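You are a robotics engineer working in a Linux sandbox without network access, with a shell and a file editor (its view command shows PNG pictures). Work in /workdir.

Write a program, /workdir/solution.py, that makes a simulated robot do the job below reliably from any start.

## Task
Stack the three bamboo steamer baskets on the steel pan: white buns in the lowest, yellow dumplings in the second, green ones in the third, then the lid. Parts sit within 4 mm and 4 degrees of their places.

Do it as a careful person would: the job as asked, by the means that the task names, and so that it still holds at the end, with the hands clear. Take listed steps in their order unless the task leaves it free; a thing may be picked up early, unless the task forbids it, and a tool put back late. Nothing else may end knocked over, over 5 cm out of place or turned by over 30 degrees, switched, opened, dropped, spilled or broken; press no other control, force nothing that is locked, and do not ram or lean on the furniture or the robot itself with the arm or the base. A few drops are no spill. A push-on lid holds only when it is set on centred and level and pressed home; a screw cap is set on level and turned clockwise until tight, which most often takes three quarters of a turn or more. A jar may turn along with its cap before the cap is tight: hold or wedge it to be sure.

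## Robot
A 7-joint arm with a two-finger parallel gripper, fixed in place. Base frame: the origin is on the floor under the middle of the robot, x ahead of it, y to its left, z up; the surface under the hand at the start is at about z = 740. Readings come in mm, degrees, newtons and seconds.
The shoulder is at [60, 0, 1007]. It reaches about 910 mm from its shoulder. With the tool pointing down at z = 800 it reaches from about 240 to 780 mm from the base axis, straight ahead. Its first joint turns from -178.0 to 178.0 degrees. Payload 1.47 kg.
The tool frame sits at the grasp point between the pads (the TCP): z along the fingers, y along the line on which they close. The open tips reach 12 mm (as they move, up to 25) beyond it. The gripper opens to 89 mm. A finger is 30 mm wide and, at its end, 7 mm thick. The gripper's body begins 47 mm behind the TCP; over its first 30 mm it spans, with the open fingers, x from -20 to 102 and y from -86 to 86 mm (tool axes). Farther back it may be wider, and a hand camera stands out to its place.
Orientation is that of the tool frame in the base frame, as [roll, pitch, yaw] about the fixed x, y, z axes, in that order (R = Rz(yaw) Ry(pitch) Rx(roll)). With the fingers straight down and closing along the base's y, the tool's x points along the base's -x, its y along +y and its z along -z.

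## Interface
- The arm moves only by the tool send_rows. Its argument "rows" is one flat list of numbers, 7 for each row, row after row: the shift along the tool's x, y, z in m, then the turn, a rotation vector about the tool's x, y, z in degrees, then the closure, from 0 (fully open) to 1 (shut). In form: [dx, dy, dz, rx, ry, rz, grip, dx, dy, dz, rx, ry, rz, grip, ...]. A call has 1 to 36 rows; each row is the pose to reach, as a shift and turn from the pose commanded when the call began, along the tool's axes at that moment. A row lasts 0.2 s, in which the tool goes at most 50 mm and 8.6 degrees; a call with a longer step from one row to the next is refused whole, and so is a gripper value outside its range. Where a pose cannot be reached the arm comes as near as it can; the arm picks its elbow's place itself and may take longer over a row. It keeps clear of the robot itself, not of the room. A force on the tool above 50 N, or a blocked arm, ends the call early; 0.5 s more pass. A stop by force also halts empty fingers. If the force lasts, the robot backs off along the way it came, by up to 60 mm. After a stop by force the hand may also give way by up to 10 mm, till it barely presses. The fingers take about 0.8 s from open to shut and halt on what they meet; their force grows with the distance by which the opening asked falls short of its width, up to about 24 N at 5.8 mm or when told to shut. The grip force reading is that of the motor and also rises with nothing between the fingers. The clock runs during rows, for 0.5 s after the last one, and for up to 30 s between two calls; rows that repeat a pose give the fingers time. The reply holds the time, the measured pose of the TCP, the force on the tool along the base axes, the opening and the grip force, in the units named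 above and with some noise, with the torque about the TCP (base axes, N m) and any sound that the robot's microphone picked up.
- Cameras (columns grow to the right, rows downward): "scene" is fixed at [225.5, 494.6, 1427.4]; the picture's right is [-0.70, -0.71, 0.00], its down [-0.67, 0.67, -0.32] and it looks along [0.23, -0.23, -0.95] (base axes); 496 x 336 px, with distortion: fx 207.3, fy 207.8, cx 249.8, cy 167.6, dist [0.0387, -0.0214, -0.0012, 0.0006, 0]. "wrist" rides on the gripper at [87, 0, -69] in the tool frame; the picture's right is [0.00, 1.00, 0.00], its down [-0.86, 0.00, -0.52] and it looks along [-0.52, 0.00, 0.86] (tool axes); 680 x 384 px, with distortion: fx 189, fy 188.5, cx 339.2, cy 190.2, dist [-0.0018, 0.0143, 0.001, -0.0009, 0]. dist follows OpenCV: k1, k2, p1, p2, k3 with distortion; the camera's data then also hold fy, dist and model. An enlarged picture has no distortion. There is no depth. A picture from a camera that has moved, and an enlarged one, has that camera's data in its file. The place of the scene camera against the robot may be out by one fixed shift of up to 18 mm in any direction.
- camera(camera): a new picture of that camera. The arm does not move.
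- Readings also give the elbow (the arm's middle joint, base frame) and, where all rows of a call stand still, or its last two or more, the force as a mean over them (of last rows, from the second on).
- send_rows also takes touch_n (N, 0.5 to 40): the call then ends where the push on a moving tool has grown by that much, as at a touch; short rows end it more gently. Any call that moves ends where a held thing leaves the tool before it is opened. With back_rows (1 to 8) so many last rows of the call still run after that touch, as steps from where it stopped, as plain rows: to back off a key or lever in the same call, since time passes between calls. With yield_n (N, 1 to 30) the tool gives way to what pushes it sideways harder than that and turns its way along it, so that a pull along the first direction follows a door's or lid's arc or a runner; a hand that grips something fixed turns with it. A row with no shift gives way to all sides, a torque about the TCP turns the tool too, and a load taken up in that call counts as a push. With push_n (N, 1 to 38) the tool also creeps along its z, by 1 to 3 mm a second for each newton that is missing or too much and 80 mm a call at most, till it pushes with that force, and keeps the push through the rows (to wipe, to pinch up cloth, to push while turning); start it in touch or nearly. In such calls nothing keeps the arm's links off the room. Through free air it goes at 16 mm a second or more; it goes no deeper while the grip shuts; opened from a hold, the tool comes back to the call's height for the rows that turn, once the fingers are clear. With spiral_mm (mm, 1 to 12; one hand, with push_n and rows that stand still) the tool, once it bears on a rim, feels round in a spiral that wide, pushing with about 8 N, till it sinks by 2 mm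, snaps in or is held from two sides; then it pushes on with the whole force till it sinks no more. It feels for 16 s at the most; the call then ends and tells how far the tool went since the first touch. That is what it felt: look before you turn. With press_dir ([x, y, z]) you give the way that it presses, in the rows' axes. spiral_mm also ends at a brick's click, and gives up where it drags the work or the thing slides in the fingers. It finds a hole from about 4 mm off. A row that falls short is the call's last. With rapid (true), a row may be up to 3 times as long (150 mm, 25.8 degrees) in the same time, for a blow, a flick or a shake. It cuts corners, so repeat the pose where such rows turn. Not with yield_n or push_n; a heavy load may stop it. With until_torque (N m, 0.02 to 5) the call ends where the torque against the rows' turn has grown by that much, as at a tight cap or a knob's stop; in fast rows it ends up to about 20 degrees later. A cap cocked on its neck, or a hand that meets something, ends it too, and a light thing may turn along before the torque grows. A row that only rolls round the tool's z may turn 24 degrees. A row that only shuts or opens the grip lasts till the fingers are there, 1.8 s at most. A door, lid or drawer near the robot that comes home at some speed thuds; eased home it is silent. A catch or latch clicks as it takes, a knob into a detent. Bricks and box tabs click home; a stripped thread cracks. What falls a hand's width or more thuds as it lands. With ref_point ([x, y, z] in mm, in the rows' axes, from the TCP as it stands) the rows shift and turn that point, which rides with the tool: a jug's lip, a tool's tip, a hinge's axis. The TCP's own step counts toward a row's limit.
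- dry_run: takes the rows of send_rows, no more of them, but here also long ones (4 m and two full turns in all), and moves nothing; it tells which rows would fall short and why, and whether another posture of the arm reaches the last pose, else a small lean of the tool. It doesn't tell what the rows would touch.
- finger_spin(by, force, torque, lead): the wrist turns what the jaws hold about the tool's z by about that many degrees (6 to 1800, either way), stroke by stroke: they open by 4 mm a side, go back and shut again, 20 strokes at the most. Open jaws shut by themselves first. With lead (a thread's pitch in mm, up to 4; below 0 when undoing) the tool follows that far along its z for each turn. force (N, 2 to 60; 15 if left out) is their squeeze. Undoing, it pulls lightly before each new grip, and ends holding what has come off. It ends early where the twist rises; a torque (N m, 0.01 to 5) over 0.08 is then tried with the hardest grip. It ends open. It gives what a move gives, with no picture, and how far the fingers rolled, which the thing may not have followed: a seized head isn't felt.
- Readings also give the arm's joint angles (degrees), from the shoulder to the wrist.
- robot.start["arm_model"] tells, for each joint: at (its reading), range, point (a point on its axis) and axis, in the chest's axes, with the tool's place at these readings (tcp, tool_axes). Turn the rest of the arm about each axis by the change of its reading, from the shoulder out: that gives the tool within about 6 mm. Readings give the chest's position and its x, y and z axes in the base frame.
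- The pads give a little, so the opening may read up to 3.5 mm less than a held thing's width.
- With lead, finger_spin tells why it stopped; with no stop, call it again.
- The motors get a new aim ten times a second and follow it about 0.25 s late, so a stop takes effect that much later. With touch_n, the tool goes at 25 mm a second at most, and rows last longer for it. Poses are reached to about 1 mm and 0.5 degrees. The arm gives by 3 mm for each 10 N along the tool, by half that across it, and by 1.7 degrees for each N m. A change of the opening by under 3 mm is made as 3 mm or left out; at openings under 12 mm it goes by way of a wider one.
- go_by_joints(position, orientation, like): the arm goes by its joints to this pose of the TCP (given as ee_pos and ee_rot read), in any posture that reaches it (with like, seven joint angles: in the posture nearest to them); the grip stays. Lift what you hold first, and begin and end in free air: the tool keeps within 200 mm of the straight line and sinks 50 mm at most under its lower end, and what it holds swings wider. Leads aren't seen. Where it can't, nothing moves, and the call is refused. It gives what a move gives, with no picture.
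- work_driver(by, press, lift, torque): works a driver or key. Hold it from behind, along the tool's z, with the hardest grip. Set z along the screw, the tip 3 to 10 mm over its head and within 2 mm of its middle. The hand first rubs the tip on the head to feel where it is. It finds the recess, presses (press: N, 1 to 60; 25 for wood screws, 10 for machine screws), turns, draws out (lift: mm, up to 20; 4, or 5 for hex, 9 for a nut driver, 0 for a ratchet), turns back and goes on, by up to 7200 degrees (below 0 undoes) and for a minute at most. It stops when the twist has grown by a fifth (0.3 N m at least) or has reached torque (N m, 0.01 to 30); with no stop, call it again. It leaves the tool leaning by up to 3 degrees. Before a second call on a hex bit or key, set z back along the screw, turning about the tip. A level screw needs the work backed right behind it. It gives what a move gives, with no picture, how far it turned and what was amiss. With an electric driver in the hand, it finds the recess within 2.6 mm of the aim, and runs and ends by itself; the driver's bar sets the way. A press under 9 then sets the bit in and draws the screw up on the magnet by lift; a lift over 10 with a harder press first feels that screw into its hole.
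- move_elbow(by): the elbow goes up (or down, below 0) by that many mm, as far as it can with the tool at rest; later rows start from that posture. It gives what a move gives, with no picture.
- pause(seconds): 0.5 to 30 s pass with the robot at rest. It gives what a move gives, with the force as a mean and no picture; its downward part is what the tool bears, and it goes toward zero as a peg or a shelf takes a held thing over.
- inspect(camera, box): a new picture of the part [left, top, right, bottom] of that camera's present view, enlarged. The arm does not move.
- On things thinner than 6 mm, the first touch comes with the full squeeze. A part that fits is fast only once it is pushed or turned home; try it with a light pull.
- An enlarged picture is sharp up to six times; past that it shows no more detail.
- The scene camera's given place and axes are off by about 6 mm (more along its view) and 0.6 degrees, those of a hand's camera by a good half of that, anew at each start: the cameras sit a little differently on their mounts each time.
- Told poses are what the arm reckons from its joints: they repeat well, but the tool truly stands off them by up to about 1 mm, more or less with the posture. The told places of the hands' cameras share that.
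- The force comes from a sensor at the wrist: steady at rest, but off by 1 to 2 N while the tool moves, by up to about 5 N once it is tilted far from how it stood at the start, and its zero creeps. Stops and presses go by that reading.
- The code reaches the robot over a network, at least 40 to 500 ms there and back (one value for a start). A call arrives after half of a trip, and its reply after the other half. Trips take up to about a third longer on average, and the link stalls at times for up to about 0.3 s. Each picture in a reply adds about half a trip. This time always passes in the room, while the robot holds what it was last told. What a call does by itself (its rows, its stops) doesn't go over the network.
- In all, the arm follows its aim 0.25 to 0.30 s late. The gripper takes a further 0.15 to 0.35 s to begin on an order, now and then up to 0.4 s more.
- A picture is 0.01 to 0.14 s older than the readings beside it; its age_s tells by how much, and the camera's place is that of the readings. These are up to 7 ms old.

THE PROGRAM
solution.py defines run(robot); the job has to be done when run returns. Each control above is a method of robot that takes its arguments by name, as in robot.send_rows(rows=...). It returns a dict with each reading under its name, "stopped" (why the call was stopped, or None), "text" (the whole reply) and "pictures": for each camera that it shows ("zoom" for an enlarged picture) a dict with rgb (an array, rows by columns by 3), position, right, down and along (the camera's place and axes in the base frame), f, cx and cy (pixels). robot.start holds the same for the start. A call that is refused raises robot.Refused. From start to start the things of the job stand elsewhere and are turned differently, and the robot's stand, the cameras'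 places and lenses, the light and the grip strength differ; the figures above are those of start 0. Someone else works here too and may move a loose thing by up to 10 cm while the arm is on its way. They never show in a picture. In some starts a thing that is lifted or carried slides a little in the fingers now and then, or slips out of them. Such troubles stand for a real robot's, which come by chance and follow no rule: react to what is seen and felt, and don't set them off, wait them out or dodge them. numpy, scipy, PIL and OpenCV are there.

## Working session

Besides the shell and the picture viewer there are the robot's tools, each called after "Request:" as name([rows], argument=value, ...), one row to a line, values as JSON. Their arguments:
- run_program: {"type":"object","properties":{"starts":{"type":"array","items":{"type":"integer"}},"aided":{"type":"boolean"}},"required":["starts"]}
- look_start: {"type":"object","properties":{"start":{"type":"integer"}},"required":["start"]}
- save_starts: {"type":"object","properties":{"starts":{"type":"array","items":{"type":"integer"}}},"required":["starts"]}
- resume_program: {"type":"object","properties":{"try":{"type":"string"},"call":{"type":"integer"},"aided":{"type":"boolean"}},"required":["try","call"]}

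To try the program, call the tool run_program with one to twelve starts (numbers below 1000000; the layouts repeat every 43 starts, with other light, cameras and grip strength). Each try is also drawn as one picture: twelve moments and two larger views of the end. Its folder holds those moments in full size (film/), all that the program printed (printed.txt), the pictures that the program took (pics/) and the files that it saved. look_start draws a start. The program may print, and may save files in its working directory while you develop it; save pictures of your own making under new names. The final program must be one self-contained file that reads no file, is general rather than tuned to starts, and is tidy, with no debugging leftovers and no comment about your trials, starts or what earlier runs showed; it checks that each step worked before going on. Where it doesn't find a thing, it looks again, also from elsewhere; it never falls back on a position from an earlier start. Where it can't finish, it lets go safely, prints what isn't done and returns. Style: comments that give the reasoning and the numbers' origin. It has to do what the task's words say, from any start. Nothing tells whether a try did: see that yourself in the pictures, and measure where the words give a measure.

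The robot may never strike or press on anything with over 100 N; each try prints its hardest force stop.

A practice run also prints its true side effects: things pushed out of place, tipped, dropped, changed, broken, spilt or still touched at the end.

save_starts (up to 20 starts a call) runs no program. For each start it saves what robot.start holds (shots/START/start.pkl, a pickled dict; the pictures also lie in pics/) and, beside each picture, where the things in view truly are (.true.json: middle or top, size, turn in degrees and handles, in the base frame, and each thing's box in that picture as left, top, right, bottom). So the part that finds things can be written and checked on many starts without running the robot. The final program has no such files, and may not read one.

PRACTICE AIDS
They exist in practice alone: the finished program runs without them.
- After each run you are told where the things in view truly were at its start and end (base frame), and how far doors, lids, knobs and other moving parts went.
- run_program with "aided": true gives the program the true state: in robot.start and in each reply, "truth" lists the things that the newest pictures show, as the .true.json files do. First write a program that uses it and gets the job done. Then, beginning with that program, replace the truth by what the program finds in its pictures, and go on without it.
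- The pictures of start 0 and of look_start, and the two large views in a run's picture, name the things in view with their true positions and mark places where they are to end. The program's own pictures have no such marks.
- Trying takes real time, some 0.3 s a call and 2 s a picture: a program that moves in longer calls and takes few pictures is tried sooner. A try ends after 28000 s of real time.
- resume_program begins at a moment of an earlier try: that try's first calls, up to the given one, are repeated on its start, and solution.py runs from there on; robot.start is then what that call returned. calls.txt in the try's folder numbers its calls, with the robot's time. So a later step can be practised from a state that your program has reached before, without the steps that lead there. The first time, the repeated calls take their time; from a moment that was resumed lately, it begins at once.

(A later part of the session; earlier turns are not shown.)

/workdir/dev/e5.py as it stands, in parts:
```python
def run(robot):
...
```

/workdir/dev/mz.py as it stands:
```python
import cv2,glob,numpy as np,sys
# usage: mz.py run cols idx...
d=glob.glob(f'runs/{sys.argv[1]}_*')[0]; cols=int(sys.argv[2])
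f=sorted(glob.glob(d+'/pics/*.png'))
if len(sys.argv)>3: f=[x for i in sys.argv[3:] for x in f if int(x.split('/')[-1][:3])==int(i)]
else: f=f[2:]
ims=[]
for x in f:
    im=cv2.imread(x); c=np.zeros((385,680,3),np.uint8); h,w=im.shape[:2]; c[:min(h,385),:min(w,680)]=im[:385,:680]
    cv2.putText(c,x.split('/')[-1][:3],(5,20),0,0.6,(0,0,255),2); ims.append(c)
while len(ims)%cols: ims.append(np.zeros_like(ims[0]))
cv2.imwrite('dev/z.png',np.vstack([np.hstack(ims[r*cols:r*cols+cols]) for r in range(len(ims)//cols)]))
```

Request:
run_program(starts=[17], aided=true)

```text
start 17: the program ran to its end; ended at 104 s after 65 calls; force stops 1, the hardest at 50 N; side effects: ds lid on the floor; picture: runs/011_start17/film.png
truly, at the start (base frame, mm): steel steamer pan middle [454.0, 348.0, 767.0], turned -7.0 degrees; bamboo basket middle [467.0, 74.0, 768.0], turned -32.0 degrees; pork bun middle [251.0, 596.0, 759.0], turned -41.0 degrees; pork bun middle [358.0, 532.0, 759.0], turned -29.0 degrees; pork bun middle [283.0, 527.0, 759.0], turned -17.0 degrees; bamboo basket middle [605.0, 232.0, 768.0], turned -26.0 degrees; open dumpling middle [210.0, 527.0, 760.0], turned -41.0 degrees; open dumpling middle [317.0, 464.0, 760.0], turned -29.0 degrees; open dumpling middle [176.0, 472.0, 760.0], turned -17.0 degrees; open dumpling middle [245.0, 463.0, 760.0], turned -5.0 degrees; bamboo basket middle [713.0, 70.0, 768.0], turned -37.0 degrees; crescent dumpling middle [272.0, 402.0, 758.0], turned -41.0 degrees; crescent dumpling middle [157.0, 403.0, 758.0], turned -29.0 degrees; crescent dumpling middle [228.0, 356.0, 758.0], turned -17.0 degrees; woven steamer lid middle [331.0, 220.0, 766.0], turned 134.0 degrees; dim sum leaflet middle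 [652.0, 500.0, 873.0], turned -43.0 degrees
truly, at the end (base frame, mm): steel steamer pan middle [454.0, 348.0, 767.0], turned -7.0 degrees; bamboo basket middle [455.0, 349.0, 814.0], turned -32.0 degrees; pork bun middle [251.0, 596.0, 759.0], turned -41.0 degrees; pork bun middle [358.0, 532.0, 759.0], turned -29.0 degrees; pork bun middle [283.0, 527.0, 759.0], turned -17.0 degrees; bamboo basket middle [457.0, 349.0, 863.0], turned -26.0 degrees; open dumpling middle [210.0, 527.0, 760.0], turned -41.0 degrees; open dumpling middle [317.0, 464.0, 760.0], turned -29.0 degrees; open dumpling middle [176.0, 472.0, 760.0], turned -17.0 degrees; open dumpling middle [245.0, 463.0, 760.0], turned -5.0 degrees; bamboo basket middle [473.0, 390.0, 921.0], turned -25.0 degrees; crescent dumpling middle [272.0, 402.0, 758.0], turned -41.0 degrees; crescent dumpling middle [157.0, 403.0, 758.0], turned -29.0 degrees; crescent dumpling middle [228.0, 356.0, 758.0], turned -17.0 degrees; woven steamer lid middle [213.0, -177.0, 53.0], turned -52.0 degrees; blue dim sum tray middle [251.0, 474.0, 746.0], turned -31.0 degrees
grip 7.1 27.8 [0.0, 0.1, 0.1]
lift 7.1 27.9 [-0.3, 0.1, -0.8] [0.02, -0.01, -0.01]
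   truth [([468.0, 75.0, 847.0], -32.0, 0, [819.0, 876.0]), ([605.0, 232.0, 768.0], -26.0, 0, [740.0, 797.0]), ([713.0, 70.0, 768.0], -37.0, 0, [740.0, 797.0])]
STOP stopped in row 19: the force on the tool changed by as much 
down [407.9, 394.4, 840.2] [0.1, -0.2, 0.7] [-0.04, 0.1, 0.0] [407.68450583 394.31549417]
   truth [([455.0, 349.0, 814.0], -32.0, 0, [786.0, 843.0]), ([605.0, 232.0, 768.0], -26.0, 0, [740.0, 797.0]), ([713.0, 70.0, 768.0], -37.0, 0, [740.0, 797.0])]
STOP stopped in row 29: the force on the tool changed by as much 
floor 797.0 843.0
STOP stopped in row 4: the force on the tool passed its limit at 
grip 7.6 27.9 [-0.4, -0.3, -0.2]
lift 7.6 27.5 [-0.1, -0.3, -1.3] [0.08, 0.02, 0.0]
   truth [([455.0, 349.0, 814.0], -32.0, 0, [786.0, 843.0]), ([606.0, 232.0, 896.0], -26.0, 0, [867.0, 925.0]), ([713.0, 70.0, 768.0], -37.0, 0, [740.0, 797.0])]
STOP stopped in row 19: the force on the tool changed by as much 
down [410.6, 394.8, 898.9] [-0.3, -0.4, 0.1] [0.09, -0.01, 0.0] [410.68450583 394.31549417]
   truth [([455.0, 349.0, 814.0], -32.0, 0, [786.0, 843.0]), ([457.0, 349.0, 863.0], -26.0, 0, [835.0, 892.0]), ([713.0, 70.0, 768.0], -37.0, 0, [740.0, 797.0])]
grip 7.1 27.9 [-0.4, 0.0, 0.1]
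lift 7.1 28.0 [0.1, -0.2, -1.1] [0.06, 0.04, 0.01]
   truth [([455.0, 349.0, 814.0], -32.0, 0, [786.0, 843.0]), ([457.0, 349.0, 863.0], -26.0, 0, [835.0, 892.0]), ([712.0, 69.0, 945.0], -37.0, 0, [916.0, 974.0])]
STOP stopped in row 16: the force on the tool changed by as much 
down [408.3, 400.8, 945.7] [-0.1, -0.1, 0.0] [0.03, 0.01, -0.01] [407.68450583 400.31549417]
   truth [([455.0, 349.0, 814.0], -32.0, 0, [786.0, 843.0]), ([456.0, 349.0, 863.0], -27.0, 0, [835.0, 892.0]), ([454.0, 353.0, 916.0], -39.0, 5, [880.0, 952.0])]
STOP stopped in row 15: the force on the tool changed by as much 
lid top 770.0
grip 25.6 27.5 [0.3, -0.3, 2.5]
lift [330.6, 219.0, 1032.7] 25.6 27.9 [0.1, 0.1, -0.9] [0.0, 0.01, 0.0]
STOP stopped in row 17: the force on the tool changed by as much 
down [453.8, 347.0, 1005.4] [-0.1, -0.1, 0.3] [-0.01, -0.01, 0.0]
   truth [([213.0, -177.0, 53.0], -52.0, 31, [-11.0, 117.0])]
```

```bash
cd /workdir && tail -12 runs/011_start17/calls.txt | tr '\n' ';'; ls runs/011_start17/film runs/011_start17/pics | grep png | tr '\n' ' '; python3 - <<'E'
import glob,subprocess,pickle
f=[x.split('/')[-1][:3] for x in sorted(glob.glob('runs/011_start17/pics/*.png'))][2:]
subprocess.run(['python3','dev/mz.py','011','3']+[f[i] for i in (1,2,3,11,13,14,15,17,18)])
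import cv2
im=cv2.imread('dev/z.png'); cv2.imwrite('dev/z.png',cv2.resize(im,None,fx=.75,fy=.75,interpolation=cv2.INTER_AREA))
for r,c,t in pickle.load(open('runs/011_start17/log.pkl','rb')): print(r['ee_pos'],r['ee_rot'],r['joint angles'])
E
```

```text
54 88.8 s send_rows;55 91.1 s send_rows;56 91.2 s camera;57 91.4 s inspect;58 93.9 s send_rows;59 98.0 s send_rows;60 99.9 s send_rows;61 101.0 s send_rows;62 102.2 s send_rows;63 102.3 s inspect;64 103.8 s send_rows;65 104.0 s inspect;00_0s.png 01_11s.png 02_16s.png 03_26s.png 04_40s.png 05_54s.png 06_60s.png 07_73s.png 08_81s.png 09_91s.png 10_98s.png 11_104s.png 000_scene.png 000_wrist.png 008_wrist.png 010_wrist.png 011_zoom.png 019_zoom.png 020_scene.png 029_wrist.png 031_wrist.png 038_zoom.png 039_scene.png 044_wrist.png 046_wrist.png 054_zoom.png 055_scene.png 058_zoom.png 061_zoom.png 069_wrist.png 070_zoom.png 077_zoom.png 080_zoom.png [409.3, 302.4, 981.3] [179.9, -0.1, 45.0] [34.7, -2.0, 6.2, 116.9, 0.1, 65.0, -4.1]
[408.9, 302.6, 1029.8] [-180.0, 0.1, 45.0] [31.7, -3.2, 8.9, 110.1, 0.5, 73.2, -4.5]
[407.8, 301.2, 1078.8] [-179.9, 0.1, 45.0] [32.6, -3.6, 7.9, 102.6, 0.6, 81.1, -4.6]
[270.3, 160.2, 829.3] [-179.9, 0.2, 45.0] [32.1, -27.6, 6.0, 167.9, 4.4, 39.9, -10.9]
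[360.5, 249.8, 849.1] [-179.9, 0.3, 45.0] [30.9, -4.0, 8.9, 142.8, 1.0, 41.5, -6.0]
[408.9, 302.8, 1109.0] [-180.0, 0.0, 45.0] [29.5, -2.7, 11.1, 96.6, 0.6, 86.1, -4.4]
```

View /workdir/dev/z.png

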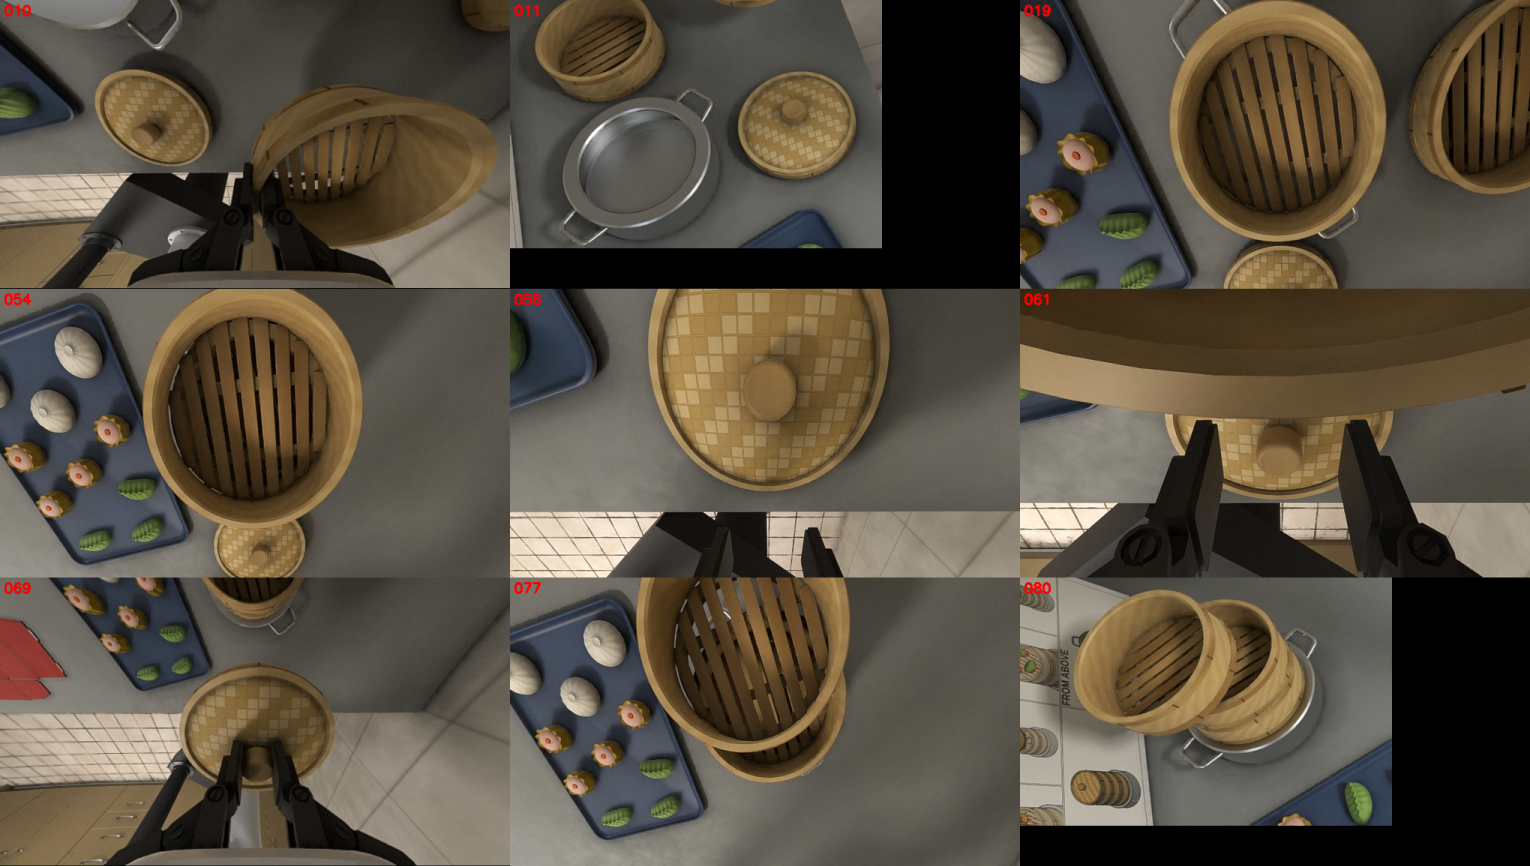

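```bash
cd /workdir && cat > dev/lib1.py <<'E'
import numpy as np, cv2, pickle
from scipy.spatial.transform import Rotation as Rot
DOWN=np.diag([1.,-1,-1])
def rotation(q): return Rot.from_euler('ZYX',[q[3],-q[4],q[5]],degrees=True).as_matrix()@DOWN
def unit(a): return np.array([np.cos(np.radians(a)),np.sin(np.radians(a))])
def heading(p): return np.degrees(np.arctan2(p[1],p[0]-60))
class A:
    def __init__(s,robot):
        s.robot=robot; s.r=r=robot.start; s.g=0; s.log=[]
        y,l,ro=Rot.from_matrix(Rot.from_euler('xyz',r['ee_rot'],degrees=True).as_matrix()@DOWN).as_euler('ZYX',degrees=True)
        want=heading(r['ee_pos'])-r['joint angles'][6]
        s.q=np.array([*r['ee_pos'],y+360*round((want-y)/360),-l,ro])
    def go(s,q,gap=None,**kw):
        q=np.array(q,float); 
        if gap is not None: s.g=1-gap/88.8
        if abs(q[3]-s.q[3])>170: s.go((q+s.q)/2)
        d=q-s.q; n=int(max(1,np.ceil(np.linalg.norm(d[:3])/40),np.ceil(np.linalg.norm(d[3:])/7)))
        R0=rotation(s.q); rows=[]
        for k in list(range(1,n+1))+[n]:
            w=s.q+d*k/n
            rows+=[*(R0.T@(w[:3]-s.q[:3])/1000),*Rot.from_matrix(R0.T@rotation(w)).as_rotvec(degrees=True),s.g]
        s.r=s.robot.send_rows(rows=[float(x) for x in rows],**kw); s.q=q
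        e=np.linalg.norm(np.array(s.r['ee_pos'])-q[:3])
        if s.r['stopped'] or e>2: print('STOP',e,q.round(),s.r['text'])
    def pic(s,tag,P=None,half=None):
        if P is None: r=s.robot.camera(camera='wrist'); c=r['pictures']['wrist']
        else:
            R=rotation(s.q); d=R.T@(np.array(P)-s.q[:3])-[87,0,-69]; z=d@[-.515,0,.857]
            u=339+189*d[1]/z; v=190+189*(d@[-.857,0,-.515])/z; h=min(189*half/z,190); w=h*680/384
            u=np.clip(u,w,680-w); v=np.clip(v,h,384-h)
            r=s.robot.inspect(camera='wrist',box=[int(u-w),int(v-h),int(u+w),int(v+h)]); c=r['pictures']['zoom']
        s.log.append(dict(tag=tag,pic=c,r={k:s.r[k] for k in ('ee_pos','ee_rot','finger_gap','joint angles')},truth=r.get('truth'),P=P))
def truth(r,name): return [t for t in r['truth'] if name in t['name']]
E
cat > dev/e6.py <<'E'
def run(robot):
    a=A(robot); S=np.array([60,0])
    a.go([*(S+430*unit(42)),1060,42,28,0])
    a.pic('over')
    T=a.log[0]['truth']; get=lambda n:[np.array(t['centre']) for t in T if n in t['name']]
    c=np.mean(get('open'),0); h=heading(c); rr=np.linalg.norm(c[:2]-S)
    c2=S+unit(h)*min(rr,660)
    for dz,tw,lean,back in ((920,0,30,60),(890,-115,0,0),(890,115,0,0),(850,0,0,30)):
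        a.go([*(c2-unit(h)*back),dz,h+tw,lean,0]); a.pic('cal',c,95)
    for n in ('bun','open','cres'):
        P=sorted(get(n),key=lambda p:np.linalg.norm(p[:2]-S))[0]; h=heading(P)
        a.go([*(P[:2]-unit(h)*20),820,h,0,0],gap=55); a.pic(n,P,45)
    for n,P,z in [('pan',get('pan')[0],794)]+[('basket',p,797) for p in get('basket')[1:]]+[('lid',get('lid')[0],770)]:
        h=heading(P); rr=np.linalg.norm(P[:2]-S)
        a.go([*(S+unit(h)*min(rr-85,720)),z+110,h,15,0]); a.pic(n,[P[0],P[1],z],115)
    if abs(robot.start['ee_pos'][0]+125.6)<1:
        cam=robot.start['pictures']['scene']; P=np.array([450,250,1000.]); d=P+[0,0,100]-cam['position']; hd=np.degrees(np.arctan2(d[1],d[0]))
        for q in ([*P,hd+90,0,-35],[*P,hd,-35,0]):
            a.go(q); D=P-100*rotation(q)[:,2]-cam['position']; z=D@cam['along']; u=cam['cx']+cam['f']*(D@cam['right'])/z; v=cam['cy']+cam['f']*(D@cam['down'])/z
            r=robot.inspect(camera='scene',box=[int(u-100),int(max(0,v-75)),int(min(496,u+100)),int(v+75)])
            a.log.append(dict(tag='hand',pic=r['pictures']['zoom'],r={k:a.r[k] for k in ('ee_pos','ee_rot')}))
    pickle.dump(dict(log=a.log,start={k:v for k,v in robot.start.items()}),open('log.pkl','wb'))
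E
cat dev/lib1.py dev/e6.py > solution.py
```

```text
(no output)
```

Request:
run_program(starts=[21,18,3,9,11,7], aided=true)

```text
start 21: the program ran to its end; ended at 51 s after 29 calls; force stops 0; side effects: none; picture: runs/012_start21/film.png
truly, at the start (base frame, mm): steel steamer pan middle [419.0, 525.0, 767.0], turned -7.0 degrees; bamboo basket middle [423.0, 243.0, 768.0], turned -42.0 degrees; pork bun middle [183.0, 777.0, 759.0], turned -39.0 degrees; pork bun middle [291.0, 716.0, 759.0], turned -27.0 degrees; pork bun middle [216.0, 709.0, 759.0], turned -15.0 degrees; bamboo basket middle [558.0, 387.0, 768.0], turned -27.0 degrees; open dumpling middle [144.0, 707.0, 760.0], turned -39.0 degrees; open dumpling middle [252.0, 646.0, 760.0], turned -27.0 degrees; open dumpling middle [111.0, 651.0, 760.0], turned -15.0 degrees; open dumpling middle [180.0, 644.0, 760.0], turned -3.0 degrees; bamboo basket middle [582.0, 144.0, 768.0], turned -140.0 degrees; crescent dumpling middle [209.0, 583.0, 758.0], turned -39.0 degrees; crescent dumpling middle [94.0, 581.0, 758.0], turned -27.0 degrees; crescent dumpling middle [166.0, 536.0, 758.0], turned -15.0 degrees; woven steamer lid middle [311.0, 357.0, 766.0], turned 133.0 degrees; red gift box right front ear middle [-117.0, 756.0, 741.0], turned to -0.0 degrees (shut 90.0, open 0.0)
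truly, at the end (base frame, mm): steel steamer pan middle [419.0, 525.0, 767.0], turned -7.0 degrees; bamboo basket middle [423.0, 243.0, 768.0], turned -42.0 degrees; pork bun middle [183.0, 777.0, 759.0], turned -39.0 degrees; pork bun middle [291.0, 716.0, 759.0], turned -27.0 degrees; pork bun middle [216.0, 709.0, 759.0], turned -15.0 degrees; bamboo basket middle [558.0, 387.0, 768.0], turned -27.0 degrees; open dumpling middle [144.0, 707.0, 760.0], turned -39.0 degrees; open dumpling middle [252.0, 646.0, 760.0], turned -27.0 degrees; open dumpling middle [111.0, 651.0, 760.0], turned -15.0 degrees; open dumpling middle [180.0, 644.0, 760.0], turned -3.0 degrees; bamboo basket middle [582.0, 144.0, 768.0], turned -140.0 degrees; crescent dumpling middle [209.0, 583.0, 758.0], turned -39.0 degrees; crescent dumpling middle [94.0, 581.0, 758.0], turned -27.0 degrees; crescent dumpling middle [166.0, 536.0, 758.0], turned -15.0 degrees; woven steamer lid middle [311.0, 357.0, 766.0], turned 133.0 degrees
truly, parts that move: red gift box right front ear turns from 90 (shut) to 0 (open) degrees: -0 at the start, -0 to -0 on the way, -0 at the end

start 18: the program ran to its end; ended at 46 s after 25 calls; force stops 0; side effects: none; picture: runs/012_start18/film.png
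truly, at the start (base frame, mm): steel steamer pan middle [595.0, 419.0, 767.0], turned -7.0 degrees; bamboo basket middle [584.0, 164.0, 768.0], turned -45.0 degrees; pork bun middle [417.0, 639.0, 759.0], turned -67.0 degrees; pork bun middle [485.0, 535.0, 759.0], turned -55.0 degrees; pork bun middle [415.0, 563.0, 759.0], turned -43.0 degrees; bamboo basket middle [733.0, 288.0, 768.0], turned -20.0 degrees; open dumpling middle [350.0, 595.0, 760.0], turned -67.0 degrees; open dumpling middle [418.0, 491.0, 760.0], turned -55.0 degrees; open dumpling middle [294.0, 561.0, 760.0], turned -43.0 degrees; open dumpling middle [353.0, 523.0, 760.0], turned -31.0 degrees; bamboo basket middle [847.0, 128.0, 768.0], turned 29.0 degrees; crescent dumpling middle [350.0, 455.0, 758.0], turned -67.0 degrees; crescent dumpling middle [247.0, 507.0, 758.0], turned -55.0 degrees; crescent dumpling middle [290.0, 434.0, 758.0], turned -43.0 degrees; woven steamer lid middle [460.0, 290.0, 766.0], turned 134.0 degrees; blue dim sum tray middle [363.0, 529.0, 746.0], turned -57.0 degrees
truly, at the end (base frame, mm): steel steamer pan middle [595.0, 419.0, 767.0], turned -7.0 degrees; bamboo basket middle [584.0, 164.0, 768.0], turned -45.0 degrees; pork bun middle [417.0, 639.0, 759.0], turned -67.0 degrees; pork bun middle [485.0, 535.0, 759.0], turned -55.0 degrees; pork bun middle [415.0, 563.0, 759.0], turned -43.0 degrees; bamboo basket middle [733.0, 288.0, 768.0], turned -20.0 degrees; open dumpling middle [350.0, 595.0, 760.0], turned -67.0 degrees; open dumpling middle [418.0, 491.0, 760.0], turned -55.0 degrees; open dumpling middle [294.0, 561.0, 760.0], turned -43.0 degrees; open dumpling middle [353.0, 523.0, 760.0], turned -31.0 degrees; bamboo basket middle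 [847.0, 128.0, 768.0], turned 29.0 degrees; crescent dumpling middle [350.0, 455.0, 758.0], turned -67.0 degrees; crescent dumpling middle [247.0, 507.0, 758.0], turned -55.0 degrees; crescent dumpling middle [290.0, 434.0, 758.0], turned -43.0 degrees; woven steamer lid middle [460.0, 290.0, 766.0], turned 134.0 degrees; blue dim sum tray middle [363.0, 529.0, 746.0], turned -57.0 degrees

start 3: the program ran to its end; ended at 52 s after 25 calls; force stops 0; side effects: none; picture: runs/012_start3/film.png
truly, at the start (base frame, mm): steel steamer pan middle [525.0, 419.0, 767.0], turned -7.0 degrees; bamboo basket middle [510.0, 165.0, 768.0], turned -49.0 degrees; pork bun middle [328.0, 645.0, 759.0], turned -53.0 degrees; pork bun middle [418.0, 560.0, 759.0], turned -41.0 degrees; pork bun middle [344.0, 571.0, 759.0], turned -29.0 degrees; bamboo basket middle [663.0, 288.0, 768.0], turned -20.0 degrees; open dumpling middle [273.0, 587.0, 760.0], turned -53.0 degrees; open dumpling middle [363.0, 502.0, 760.0], turned -41.0 degrees; open dumpling middle [227.0, 541.0, 760.0], turned -29.0 degrees; open dumpling middle [293.0, 518.0, 760.0], turned -17.0 degrees; bamboo basket middle [704.0, 107.0, 768.0], turned 5.0 degrees; crescent dumpling middle [306.0, 452.0, 758.0], turned -53.0 degrees; crescent dumpling middle [193.0, 478.0, 758.0], turned -41.0 degrees; crescent dumpling middle [252.0, 417.0, 758.0], turned -29.0 degrees; woven steamer lid middle [382.0, 309.0, 766.0], turned 136.0 degrees; blue dim sum tray middle [301.0, 526.0, 746.0], turned -43.0 degrees
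truly, at the end (base frame, mm): steel steamer pan middle [525.0, 419.0, 767.0], turned -7.0 degrees; bamboo basket middle [510.0, 165.0, 768.0], turned -49.0 degrees; pork bun middle [328.0, 645.0, 759.0], turned -53.0 degrees; pork bun middle [418.0, 560.0, 759.0], turned -41.0 degrees; pork bun middle [344.0, 571.0, 759.0], turned -29.0 degrees; bamboo basket middle [663.0, 288.0, 768.0], turned -20.0 degrees; open dumpling middle [273.0, 587.0, 760.0], turned -53.0 degrees; open dumpling middle [363.0, 502.0, 760.0], turned -41.0 degrees; open dumpling middle [227.0, 541.0, 760.0], turned -29.0 degrees; open dumpling middle [293.0, 518.0, 760.0], turned -17.0 degrees; bamboo basket middle [704.0, 107.0, 768.0], turned 5.0 degrees; crescent dumpling middle [306.0, 452.0, 758.0], turned -53.0 degrees; crescent dumpling middle [193.0, 478.0, 758.0], turned -41.0 degrees; crescent dumpling middle [252.0, 417.0, 758.0], turned -29.0 degrees; woven steamer lid middle [382.0, 309.0, 766.0], turned 136.0 degrees; blue dim sum tray middle [301.0, 526.0, 746.0], turned -43.0 degrees

start 9: the program ran to its end; ended at 43 s after 25 calls; force stops 0; side effects: none; picture: runs/012_start9/film.png
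truly, at the start (base frame, mm): steel steamer pan middle [419.0, 454.0, 767.0], turned -7.0 degrees; bamboo basket middle [425.0, 188.0, 768.0], turned -47.0 degrees; pork bun middle [243.0, 661.0, 759.0], turned -70.0 degrees; pork bun middle [305.0, 553.0, 759.0], turned -58.0 degrees; pork bun middle [237.0, 585.0, 759.0], turned -46.0 degrees; bamboo basket middle [563.0, 312.0, 768.0], turned -10.0 degrees; open dumpling middle [174.0, 621.0, 760.0], turned -70.0 degrees; open dumpling middle [236.0, 513.0, 760.0], turned -58.0 degrees; open dumpling middle [116.0, 590.0, 760.0], turned -46.0 degrees; open dumpling middle [173.0, 549.0, 760.0], turned -34.0 degrees; bamboo basket middle [644.0, 112.0, 768.0], turned 51.0 degrees; crescent dumpling middle [166.0, 481.0, 758.0], turned -70.0 degrees; crescent dumpling middle [66.0, 539.0, 758.0], turned -58.0 degrees; crescent dumpling middle [105.0, 463.0, 758.0], turned -46.0 degrees; woven steamer lid middle [289.0, 324.0, 766.0], turned 142.0 degrees; dim sum leaflet middle [598.0, 632.0, 873.0], turned -47.0 degrees
truly, at the end (base frame, mm): steel steamer pan middle [419.0, 454.0, 767.0], turned -7.0 degrees; bamboo basket middle [425.0, 188.0, 768.0], turned -47.0 degrees; pork bun middle [243.0, 661.0, 759.0], turned -70.0 degrees; pork bun middle [305.0, 553.0, 759.0], turned -58.0 degrees; pork bun middle [237.0, 585.0, 759.0], turned -46.0 degrees; bamboo basket middle [563.0, 312.0, 768.0], turned -10.0 degrees; open dumpling middle [174.0, 621.0, 760.0], turned -70.0 degrees; open dumpling middle [236.0, 513.0, 760.0], turned -58.0 degrees; open dumpling middle [116.0, 590.0, 760.0], turned -46.0 degrees; open dumpling middle [173.0, 549.0, 760.0], turned -34.0 degrees; bamboo basket middle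 [644.0, 112.0, 768.0], turned 51.0 degrees; crescent dumpling middle [166.0, 481.0, 758.0], turned -70.0 degrees; crescent dumpling middle [66.0, 539.0, 758.0], turned -58.0 degrees; crescent dumpling middle [105.0, 463.0, 758.0], turned -46.0 degrees; woven steamer lid middle [289.0, 324.0, 766.0], turned 142.0 degrees; blue dim sum tray middle [183.0, 555.0, 746.0], turned -60.0 degrees

start 11: the program ran to its end; ended at 40 s after 25 calls; force stops 0; side effects: none; picture: runs/012_start11/film.png
truly, at the start (base frame, mm): steel steamer pan middle [383.0, 419.0, 767.0], turned -7.0 degrees; bamboo basket middle [375.0, 164.0, 768.0], turned -44.0 degrees; pork bun middle [226.0, 660.0, 759.0], turned -68.0 degrees; pork bun middle [292.0, 556.0, 759.0], turned -56.0 degrees; pork bun middle [223.0, 585.0, 759.0], turned -44.0 degrees; bamboo basket middle [532.0, 270.0, 768.0], turned -13.0 degrees; open dumpling middle [158.0, 617.0, 760.0], turned -68.0 degrees; open dumpling middle [225.0, 513.0, 760.0], turned -56.0 degrees; open dumpling middle [102.0, 584.0, 760.0], turned -44.0 degrees; open dumpling middle [160.0, 545.0, 760.0], turned -32.0 degrees; bamboo basket middle [629.0, 105.0, 768.0], turned -49.0 degrees; crescent dumpling middle [157.0, 478.0, 758.0], turned -68.0 degrees; crescent dumpling middle [54.0, 531.0, 758.0], turned -56.0 degrees; crescent dumpling middle [97.0, 457.0, 758.0], turned -44.0 degrees; woven steamer lid middle [246.0, 280.0, 766.0], turned 134.0 degrees; blue dim sum tray middle [170.0, 552.0, 746.0], turned -58.0 degrees
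truly, at the end (base frame, mm): steel steamer pan middle [383.0, 419.0, 767.0], turned -7.0 degrees; bamboo basket middle [375.0, 164.0, 768.0], turned -44.0 degrees; pork bun middle [226.0, 660.0, 759.0], turned -68.0 degrees; pork bun middle [292.0, 556.0, 759.0], turned -56.0 degrees; pork bun middle [223.0, 585.0, 759.0], turned -44.0 degrees; bamboo basket middle [532.0, 270.0, 768.0], turned -13.0 degrees; open dumpling middle [158.0, 617.0, 760.0], turned -68.0 degrees; open dumpling middle [225.0, 513.0, 760.0], turned -56.0 degrees; open dumpling middle [102.0, 584.0, 760.0], turned -44.0 degrees; open dumpling middle [160.0, 545.0, 760.0], turned -32.0 degrees; bamboo basket middle [629.0, 105.0, 768.0], turned -49.0 degrees; crescent dumpling middle [157.0, 478.0, 758.0], turned -68.0 degrees; crescent dumpling middle [54.0, 531.0, 758.0], turned -56.0 degrees; crescent dumpling middle [97.0, 457.0, 758.0], turned -44.0 degrees; woven steamer lid middle [246.0, 280.0, 766.0], turned 134.0 degrees; blue dim sum tray middle [170.0, 552.0, 746.0], turned -58.0 degrees

start 7: the program ran to its end; ended at 52 s after 25 calls; force stops 0; side effects: none; picture: runs/012_start7/film.png
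truly, at the start (base frame, mm): steel steamer pan middle [489.0, 313.0, 767.0], turned -7.0 degrees; bamboo basket middle [512.0, 76.0, 768.0], turned -44.0 degrees; pork bun middle [265.0, 547.0, 759.0], turned -55.0 degrees; pork bun middle [353.0, 460.0, 759.0], turned -43.0 degrees; pork bun middle [279.0, 473.0, 759.0], turned -31.0 degrees; bamboo basket middle [663.0, 175.0, 768.0], turned -144.0 degrees; open dumpling middle [209.0, 491.0, 760.0], turned -55.0 degrees; open dumpling middle [296.0, 403.0, 760.0], turned -43.0 degrees; open dumpling middle [161.0, 446.0, 760.0], turned -31.0 degrees; open dumpling middle [226.0, 421.0, 760.0], turned -19.0 degrees; bamboo basket middle [655.0, -70.0, 768.0], turned -42.0 degrees; crescent dumpling middle [238.0, 354.0, 758.0], turned -55.0 degrees; crescent dumpling middle [126.0, 384.0, 758.0], turned -43.0 degrees; crescent dumpling middle [184.0, 321.0, 758.0], turned -31.0 degrees; woven steamer lid middle [313.0, 223.0, 766.0], turned 134.0 degrees
truly, at the end (base frame, mm): steel steamer pan middle [489.0, 313.0, 767.0], turned -7.0 degrees; bamboo basket middle [512.0, 76.0, 768.0], turned -44.0 degrees; pork bun middle [265.0, 547.0, 759.0], turned -55.0 degrees; pork bun middle [353.0, 460.0, 759.0], turned -43.0 degrees; pork bun middle [279.0, 473.0, 759.0], turned -31.0 degrees; bamboo basket middle [663.0, 175.0, 768.0], turned -144.0 degrees; open dumpling middle [209.0, 491.0, 760.0], turned -55.0 degrees; open dumpling middle [296.0, 403.0, 760.0], turned -43.0 degrees; open dumpling middle [161.0, 446.0, 760.0], turned -31.0 degrees; open dumpling middle [226.0, 421.0, 760.0], turned -19.0 degrees; bamboo basket middle [655.0, -70.0, 768.0], turned -42.0 degrees; crescent dumpling middle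 [238.0, 354.0, 758.0], turned -55.0 degrees; crescent dumpling middle [126.0, 384.0, 758.0], turned -43.0 degrees; crescent dumpling middle [184.0, 321.0, 758.0], turned -31.0 degrees; woven steamer lid middle [313.0, 223.0, 766.0], turned 134.0 degrees; blue dim sum tray middle [235.0, 429.0, 746.0], turned -45.0 degrees
```

```bash
cd /workdir && cat > dev/common.py <<'E'
import pickle,numpy as np,cv2,glob
from scipy.spatial.transform import Rotation as Rot
def load(s,run='012'): return pickle.load(open(f'runs/{run}_start{s}/log.pkl','rb'))
def proj(c,P):
    d=P-c['position']; z=d@c['along']
    return np.stack([c['cx']+c['f']*(d@c['right'])/z,c['cy']+c['f']*(d@c['down'])/z],-1)
E
cat > dev/v1.py <<'E'
from common import *
L=load(21)['log']; out=[]
for e,ax in zip(L[-2:],(0,1)):
    R=Rot.from_euler('xyz',e['r']['ee_rot'],degrees=True).as_matrix(); p=np.array(e['r']['ee_pos']); c=e['pic']
    U,Z=np.meshgrid(np.arange(-150,150,.8),np.arange(-350,40,.8))
    m=proj(c,p+U[...,None]*R[:,ax]+Z[...,None]*R[:,2]).astype(np.float32)
    o=cv2.remap(c['rgb'][:,:,::-1],m[...,0],m[...,1],cv2.INTER_CUBIC)
    for y in range(-150,150,50): o[::3,int((y+150)/.8)]=(0,0,255); cv2.putText(o,str(y),(int((y+150)/.8),12),0,.4,(0,0,255))
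    for z in range(-300,40,50): o[int((z+350)/.8),::3]=(0,0,255); cv2.putText(o,str(z),(0,int((z+350)/.8)),0,.4,(0,0,255))
    out.append(o)
top=np.hstack(out)
ov=[load(s)['log'][0]['pic']['rgb'][:,:,::-1] for s in (21,18,3,9,11,7)]
a=np.vstack([np.hstack(ov[i*2:i*2+2]) for i in range(3)])
cv2.imwrite('dev/z.png',a); cv2.imwrite('dev/z2.png',top)
E
PYTHONPATH=dev python3 dev/v1.py
```

```text
Traceback (most recent call last):
  File "/workdir/dev/v1.py", line 1, in <module>
    from common import *
  File "/workdir/dev/common.py", line 1, in <module>
    import pickle,numpy as np,cv2,glob
ModuleNotFoundError: No module named 'cv2'
```

View /workdir/dev/z.png

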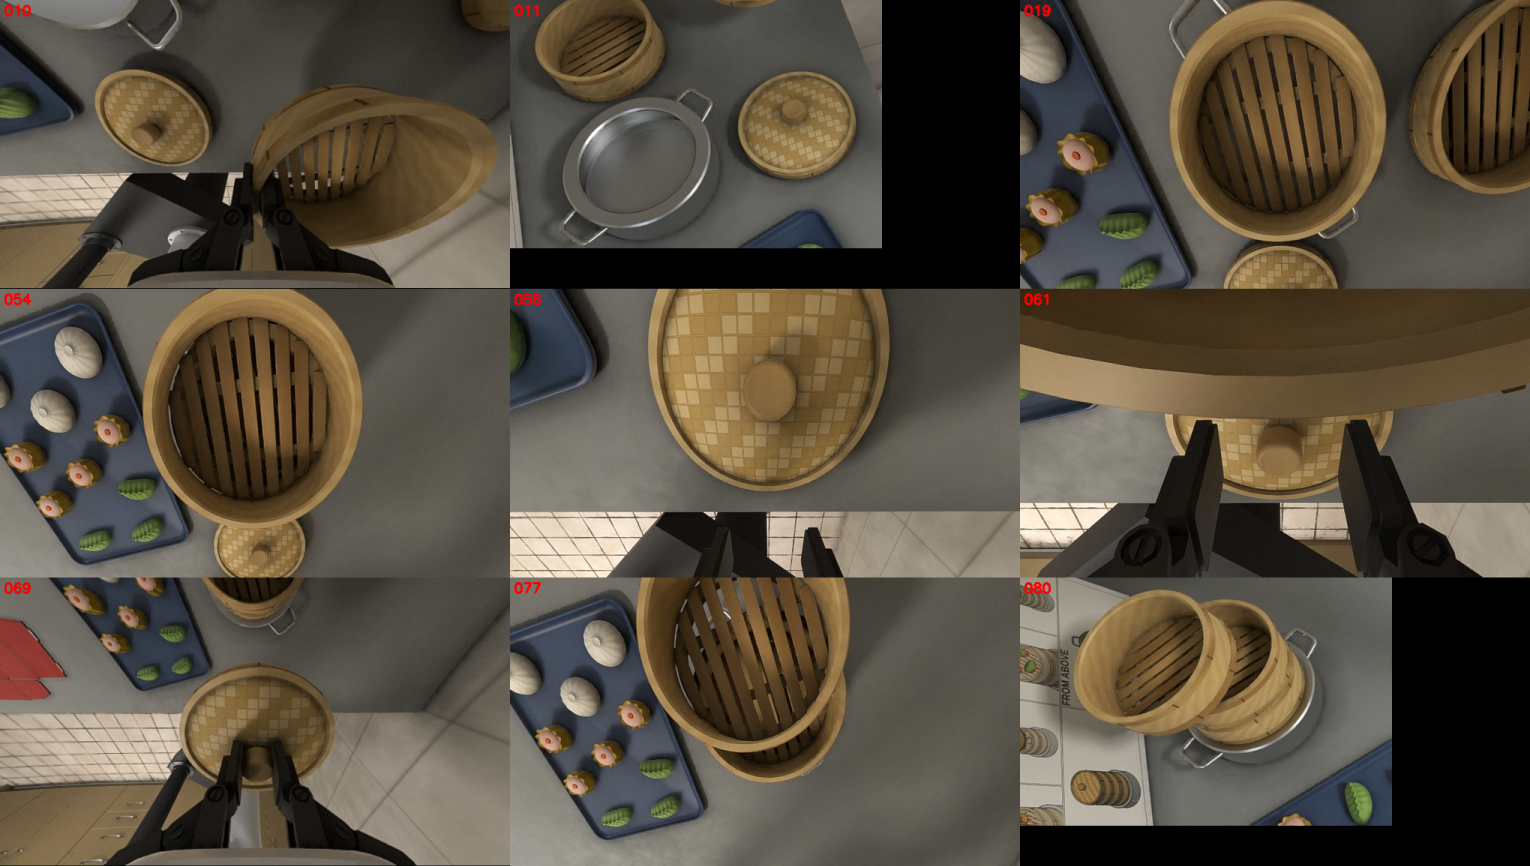

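View /workdir/dev/z2.png

```text
The path /workdir/dev/z2.png does not exist. Please provide a valid path.
```

```bash
cd /workdir && python3 dev/v1.py
```

```text
(no output)
```

View /workdir/dev/z.png

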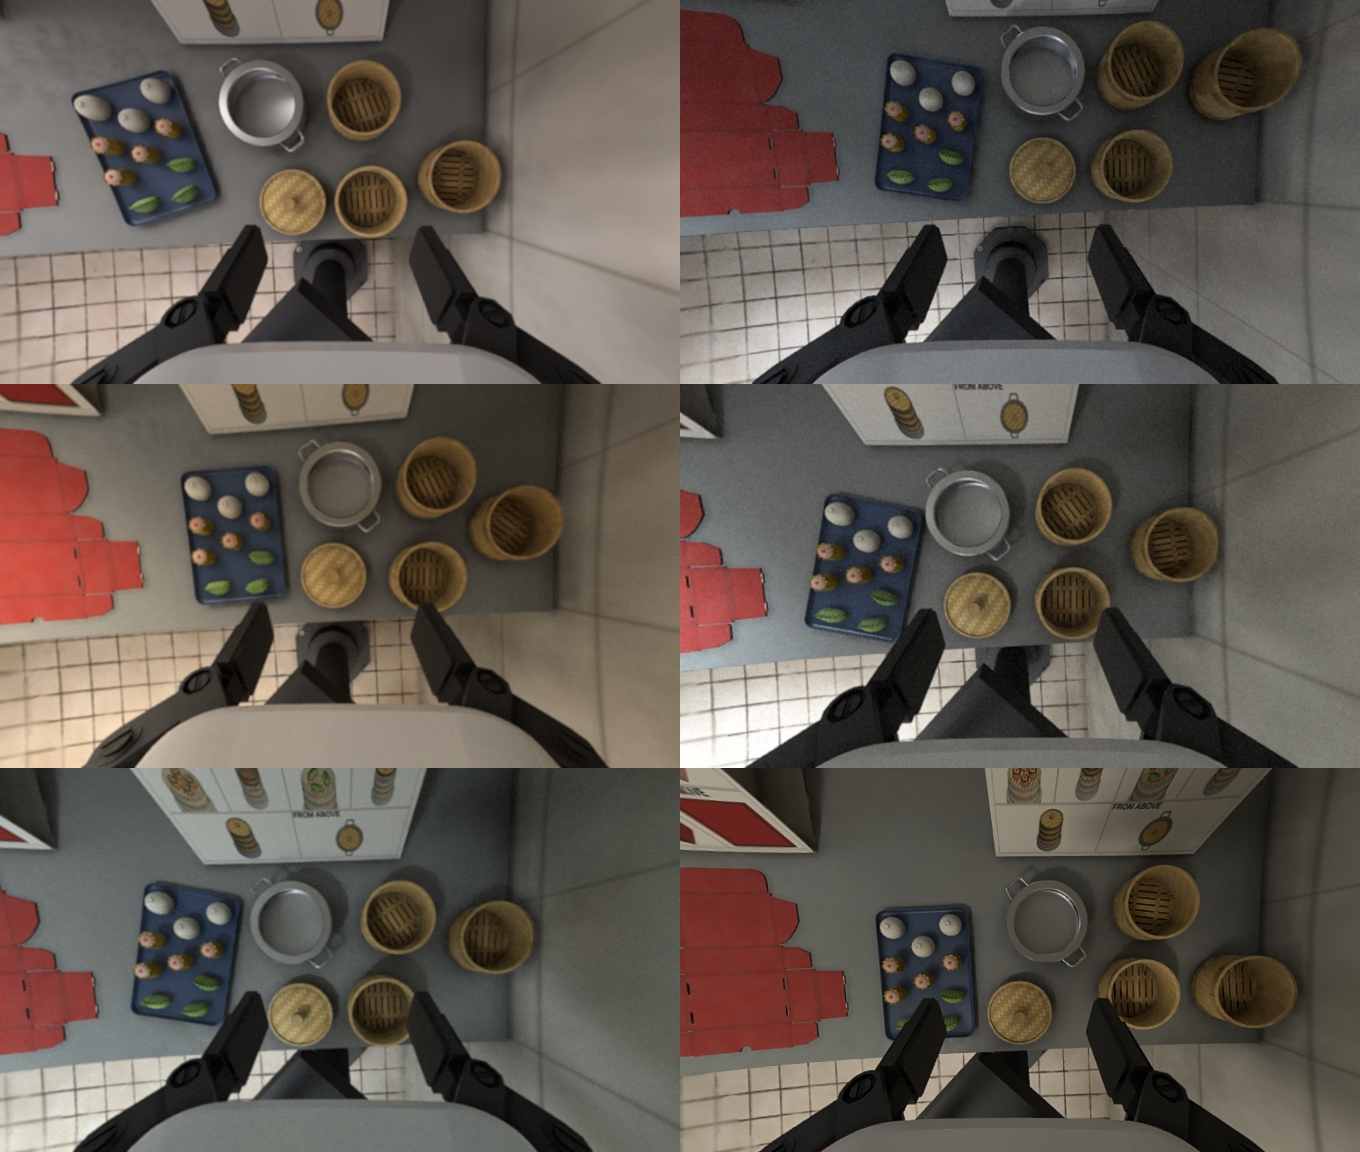

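View /workdir/dev/z2.png

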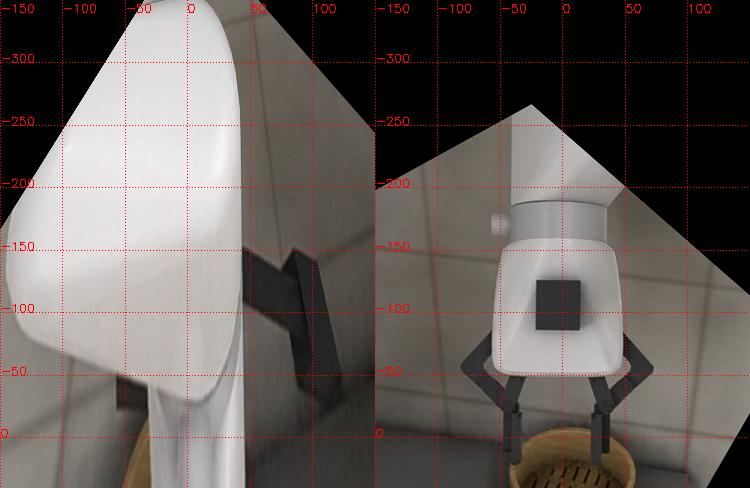

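```bash
cd /workdir && cat > dev/v2.py <<'E'
from common import *
np.set_printoptions(precision=2,suppress=True,linewidth=200)
ims=[]
for s in (21,18,3,9,11,7):
    L=load(s)['log']; e=L[0]; T=e['truth']
    lg=lambda c:np.log(cv2.GaussianBlur(c['rgb'].astype(np.float32),(0,0),.7)+6)
    o=lg(e['pic'])[20:220,100:580].reshape(-1,3); o=o-o.mean(1,keepdims=True); w=np.median(o,0)
    def f(e,P):
        m=proj(e['pic'],np.array(P,float)).round().astype(int); v=lg(e['pic'])[m[...,1].clip(0,383),m[...,0].clip(0,679)].reshape(-1,3)-w
        v=np.median(v,0); return '%5.2f %5.2f %3.1f|'%(v[0]-v[1],v[1]-v[2],v.mean())
    ring=lambda P,r,z:[[P[0]+r*np.cos(a),P[1]+r*np.sin(a),z] for a in np.arange(0,6.28,.3)]
    get=lambda n:[np.array(t['centre']) for t in T if n in t['name']]
    E={x['tag']:x for x in L}
    if s==21: print('   rim | floor| lid | pan| counter|tray|bun|green|pink|dot|skin')
    def dot(e):
        im=lg(e['pic'])-w; r=cv2.GaussianBlur(im[...,0]-im[...,1],(0,0),3)[100:300,250:430]; i=np.unravel_index(r.argmax(),r.shape); v=im[100+i[0],250+i[1]]; u=im[100+i[0],250+i[1]+35]; k=im[100+i[0]-115,250+i[1]]
        return ''.join('%5.2f %5.2f %3.1f|'%(v[0]-v[1],v[1]-v[2],v.mean()) for v in (u,v,k))
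    print(s,f(E['basket'],ring(E['basket']['P'],66,797)),f(E['basket'],ring(E['basket']['P'],30,751)),f(E['lid'],ring(E['lid']['P'],40,770)),f(E['pan'],ring(E['pan']['P'],70,794)),f(E['pan'],ring(E['pan']['P'],95,740)),f(E['bun'],ring(E['bun']['P'],35,744)),f(E['bun'],ring(E['bun']['P'],10,770)),f(E['cres'],ring(E['cres']['P'],6,765)),dot(E['open']))
    if s in (18,3,11):
        ims+= [cv2.resize(x['pic']['rgb'][:,:,::-1],(374,211),interpolation=cv2.INTER_AREA) for x in (L[1],L[3],E['pan'],E['basket'])]
cv2.imwrite('dev/z.png',np.vstack([np.hstack(ims[i*4:i*4+4]) for i in range(3)]))
E
python3 dev/v2.py
```

```text
   rim | floor| lid | pan| counter|tray|bun|green|pink|dot|skin
21  0.17  0.35 4.6|  0.27  0.42 4.0|  0.13  0.33 5.0|  0.00  0.00 4.7|  0.00  0.01 4.7| -0.19 -0.29 4.3|  0.00  0.03 5.1| -0.24  0.52 4.7|  0.15  0.04 5.0| 0.77  0.74 4.4|-0.08 -0.16 3.9|
18  0.20  0.37 4.2|  0.22  0.41 3.7|  0.14  0.35 4.7|  0.01  0.00 4.7|  0.03  0.03 4.6| -0.14 -0.22 4.1|  0.04  0.06 4.8| -0.20  0.51 4.3|  0.25  0.06 4.5| 0.71  0.50 4.2|-0.01 -0.09 3.6|
3  0.17  0.36 4.4|  0.22  0.44 3.9|  0.14  0.39 4.7| -0.01 -0.01 4.7|  0.02  0.02 4.6| -0.12 -0.24 4.1|  0.01  0.05 4.9| -0.21  0.50 4.5|  0.16  0.05 5.0| 0.77  0.71 4.5|-0.08 -0.19 3.9|
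9  0.20  0.36 4.6|  0.20  0.42 3.9|  0.15  0.33 4.9| -0.00  0.00 4.9|  0.01  0.00 4.9| -0.12 -0.25 4.4|  0.03  0.05 4.9| -0.15  0.41 4.7|  0.23  0.10 4.6| 0.75  0.61 4.1| 0.15  0.51 4.1|
11  0.18  0.35 4.6|  0.22  0.38 3.8|  0.14  0.32 4.9|  0.01 -0.00 4.8|  0.00 -0.00 4.7| -0.15 -0.23 4.3|  0.03  0.06 4.7| -0.20  0.51 4.4|  0.23  0.10 4.5| 0.80  0.67 4.0|-0.05  0.00 3.7|
7  0.17  0.36 4.2|  0.24  0.44 3.7|  0.16  0.36 4.6|  0.02  0.02 4.6|  0.01  0.02 4.6| -0.09 -0.24 4.5|  0.02  0.03 4.7| -0.23  0.53 4.2|  0.22  0.07 4.3| 0.76  0.68 3.9|-0.09 -0.15 3.4|
```

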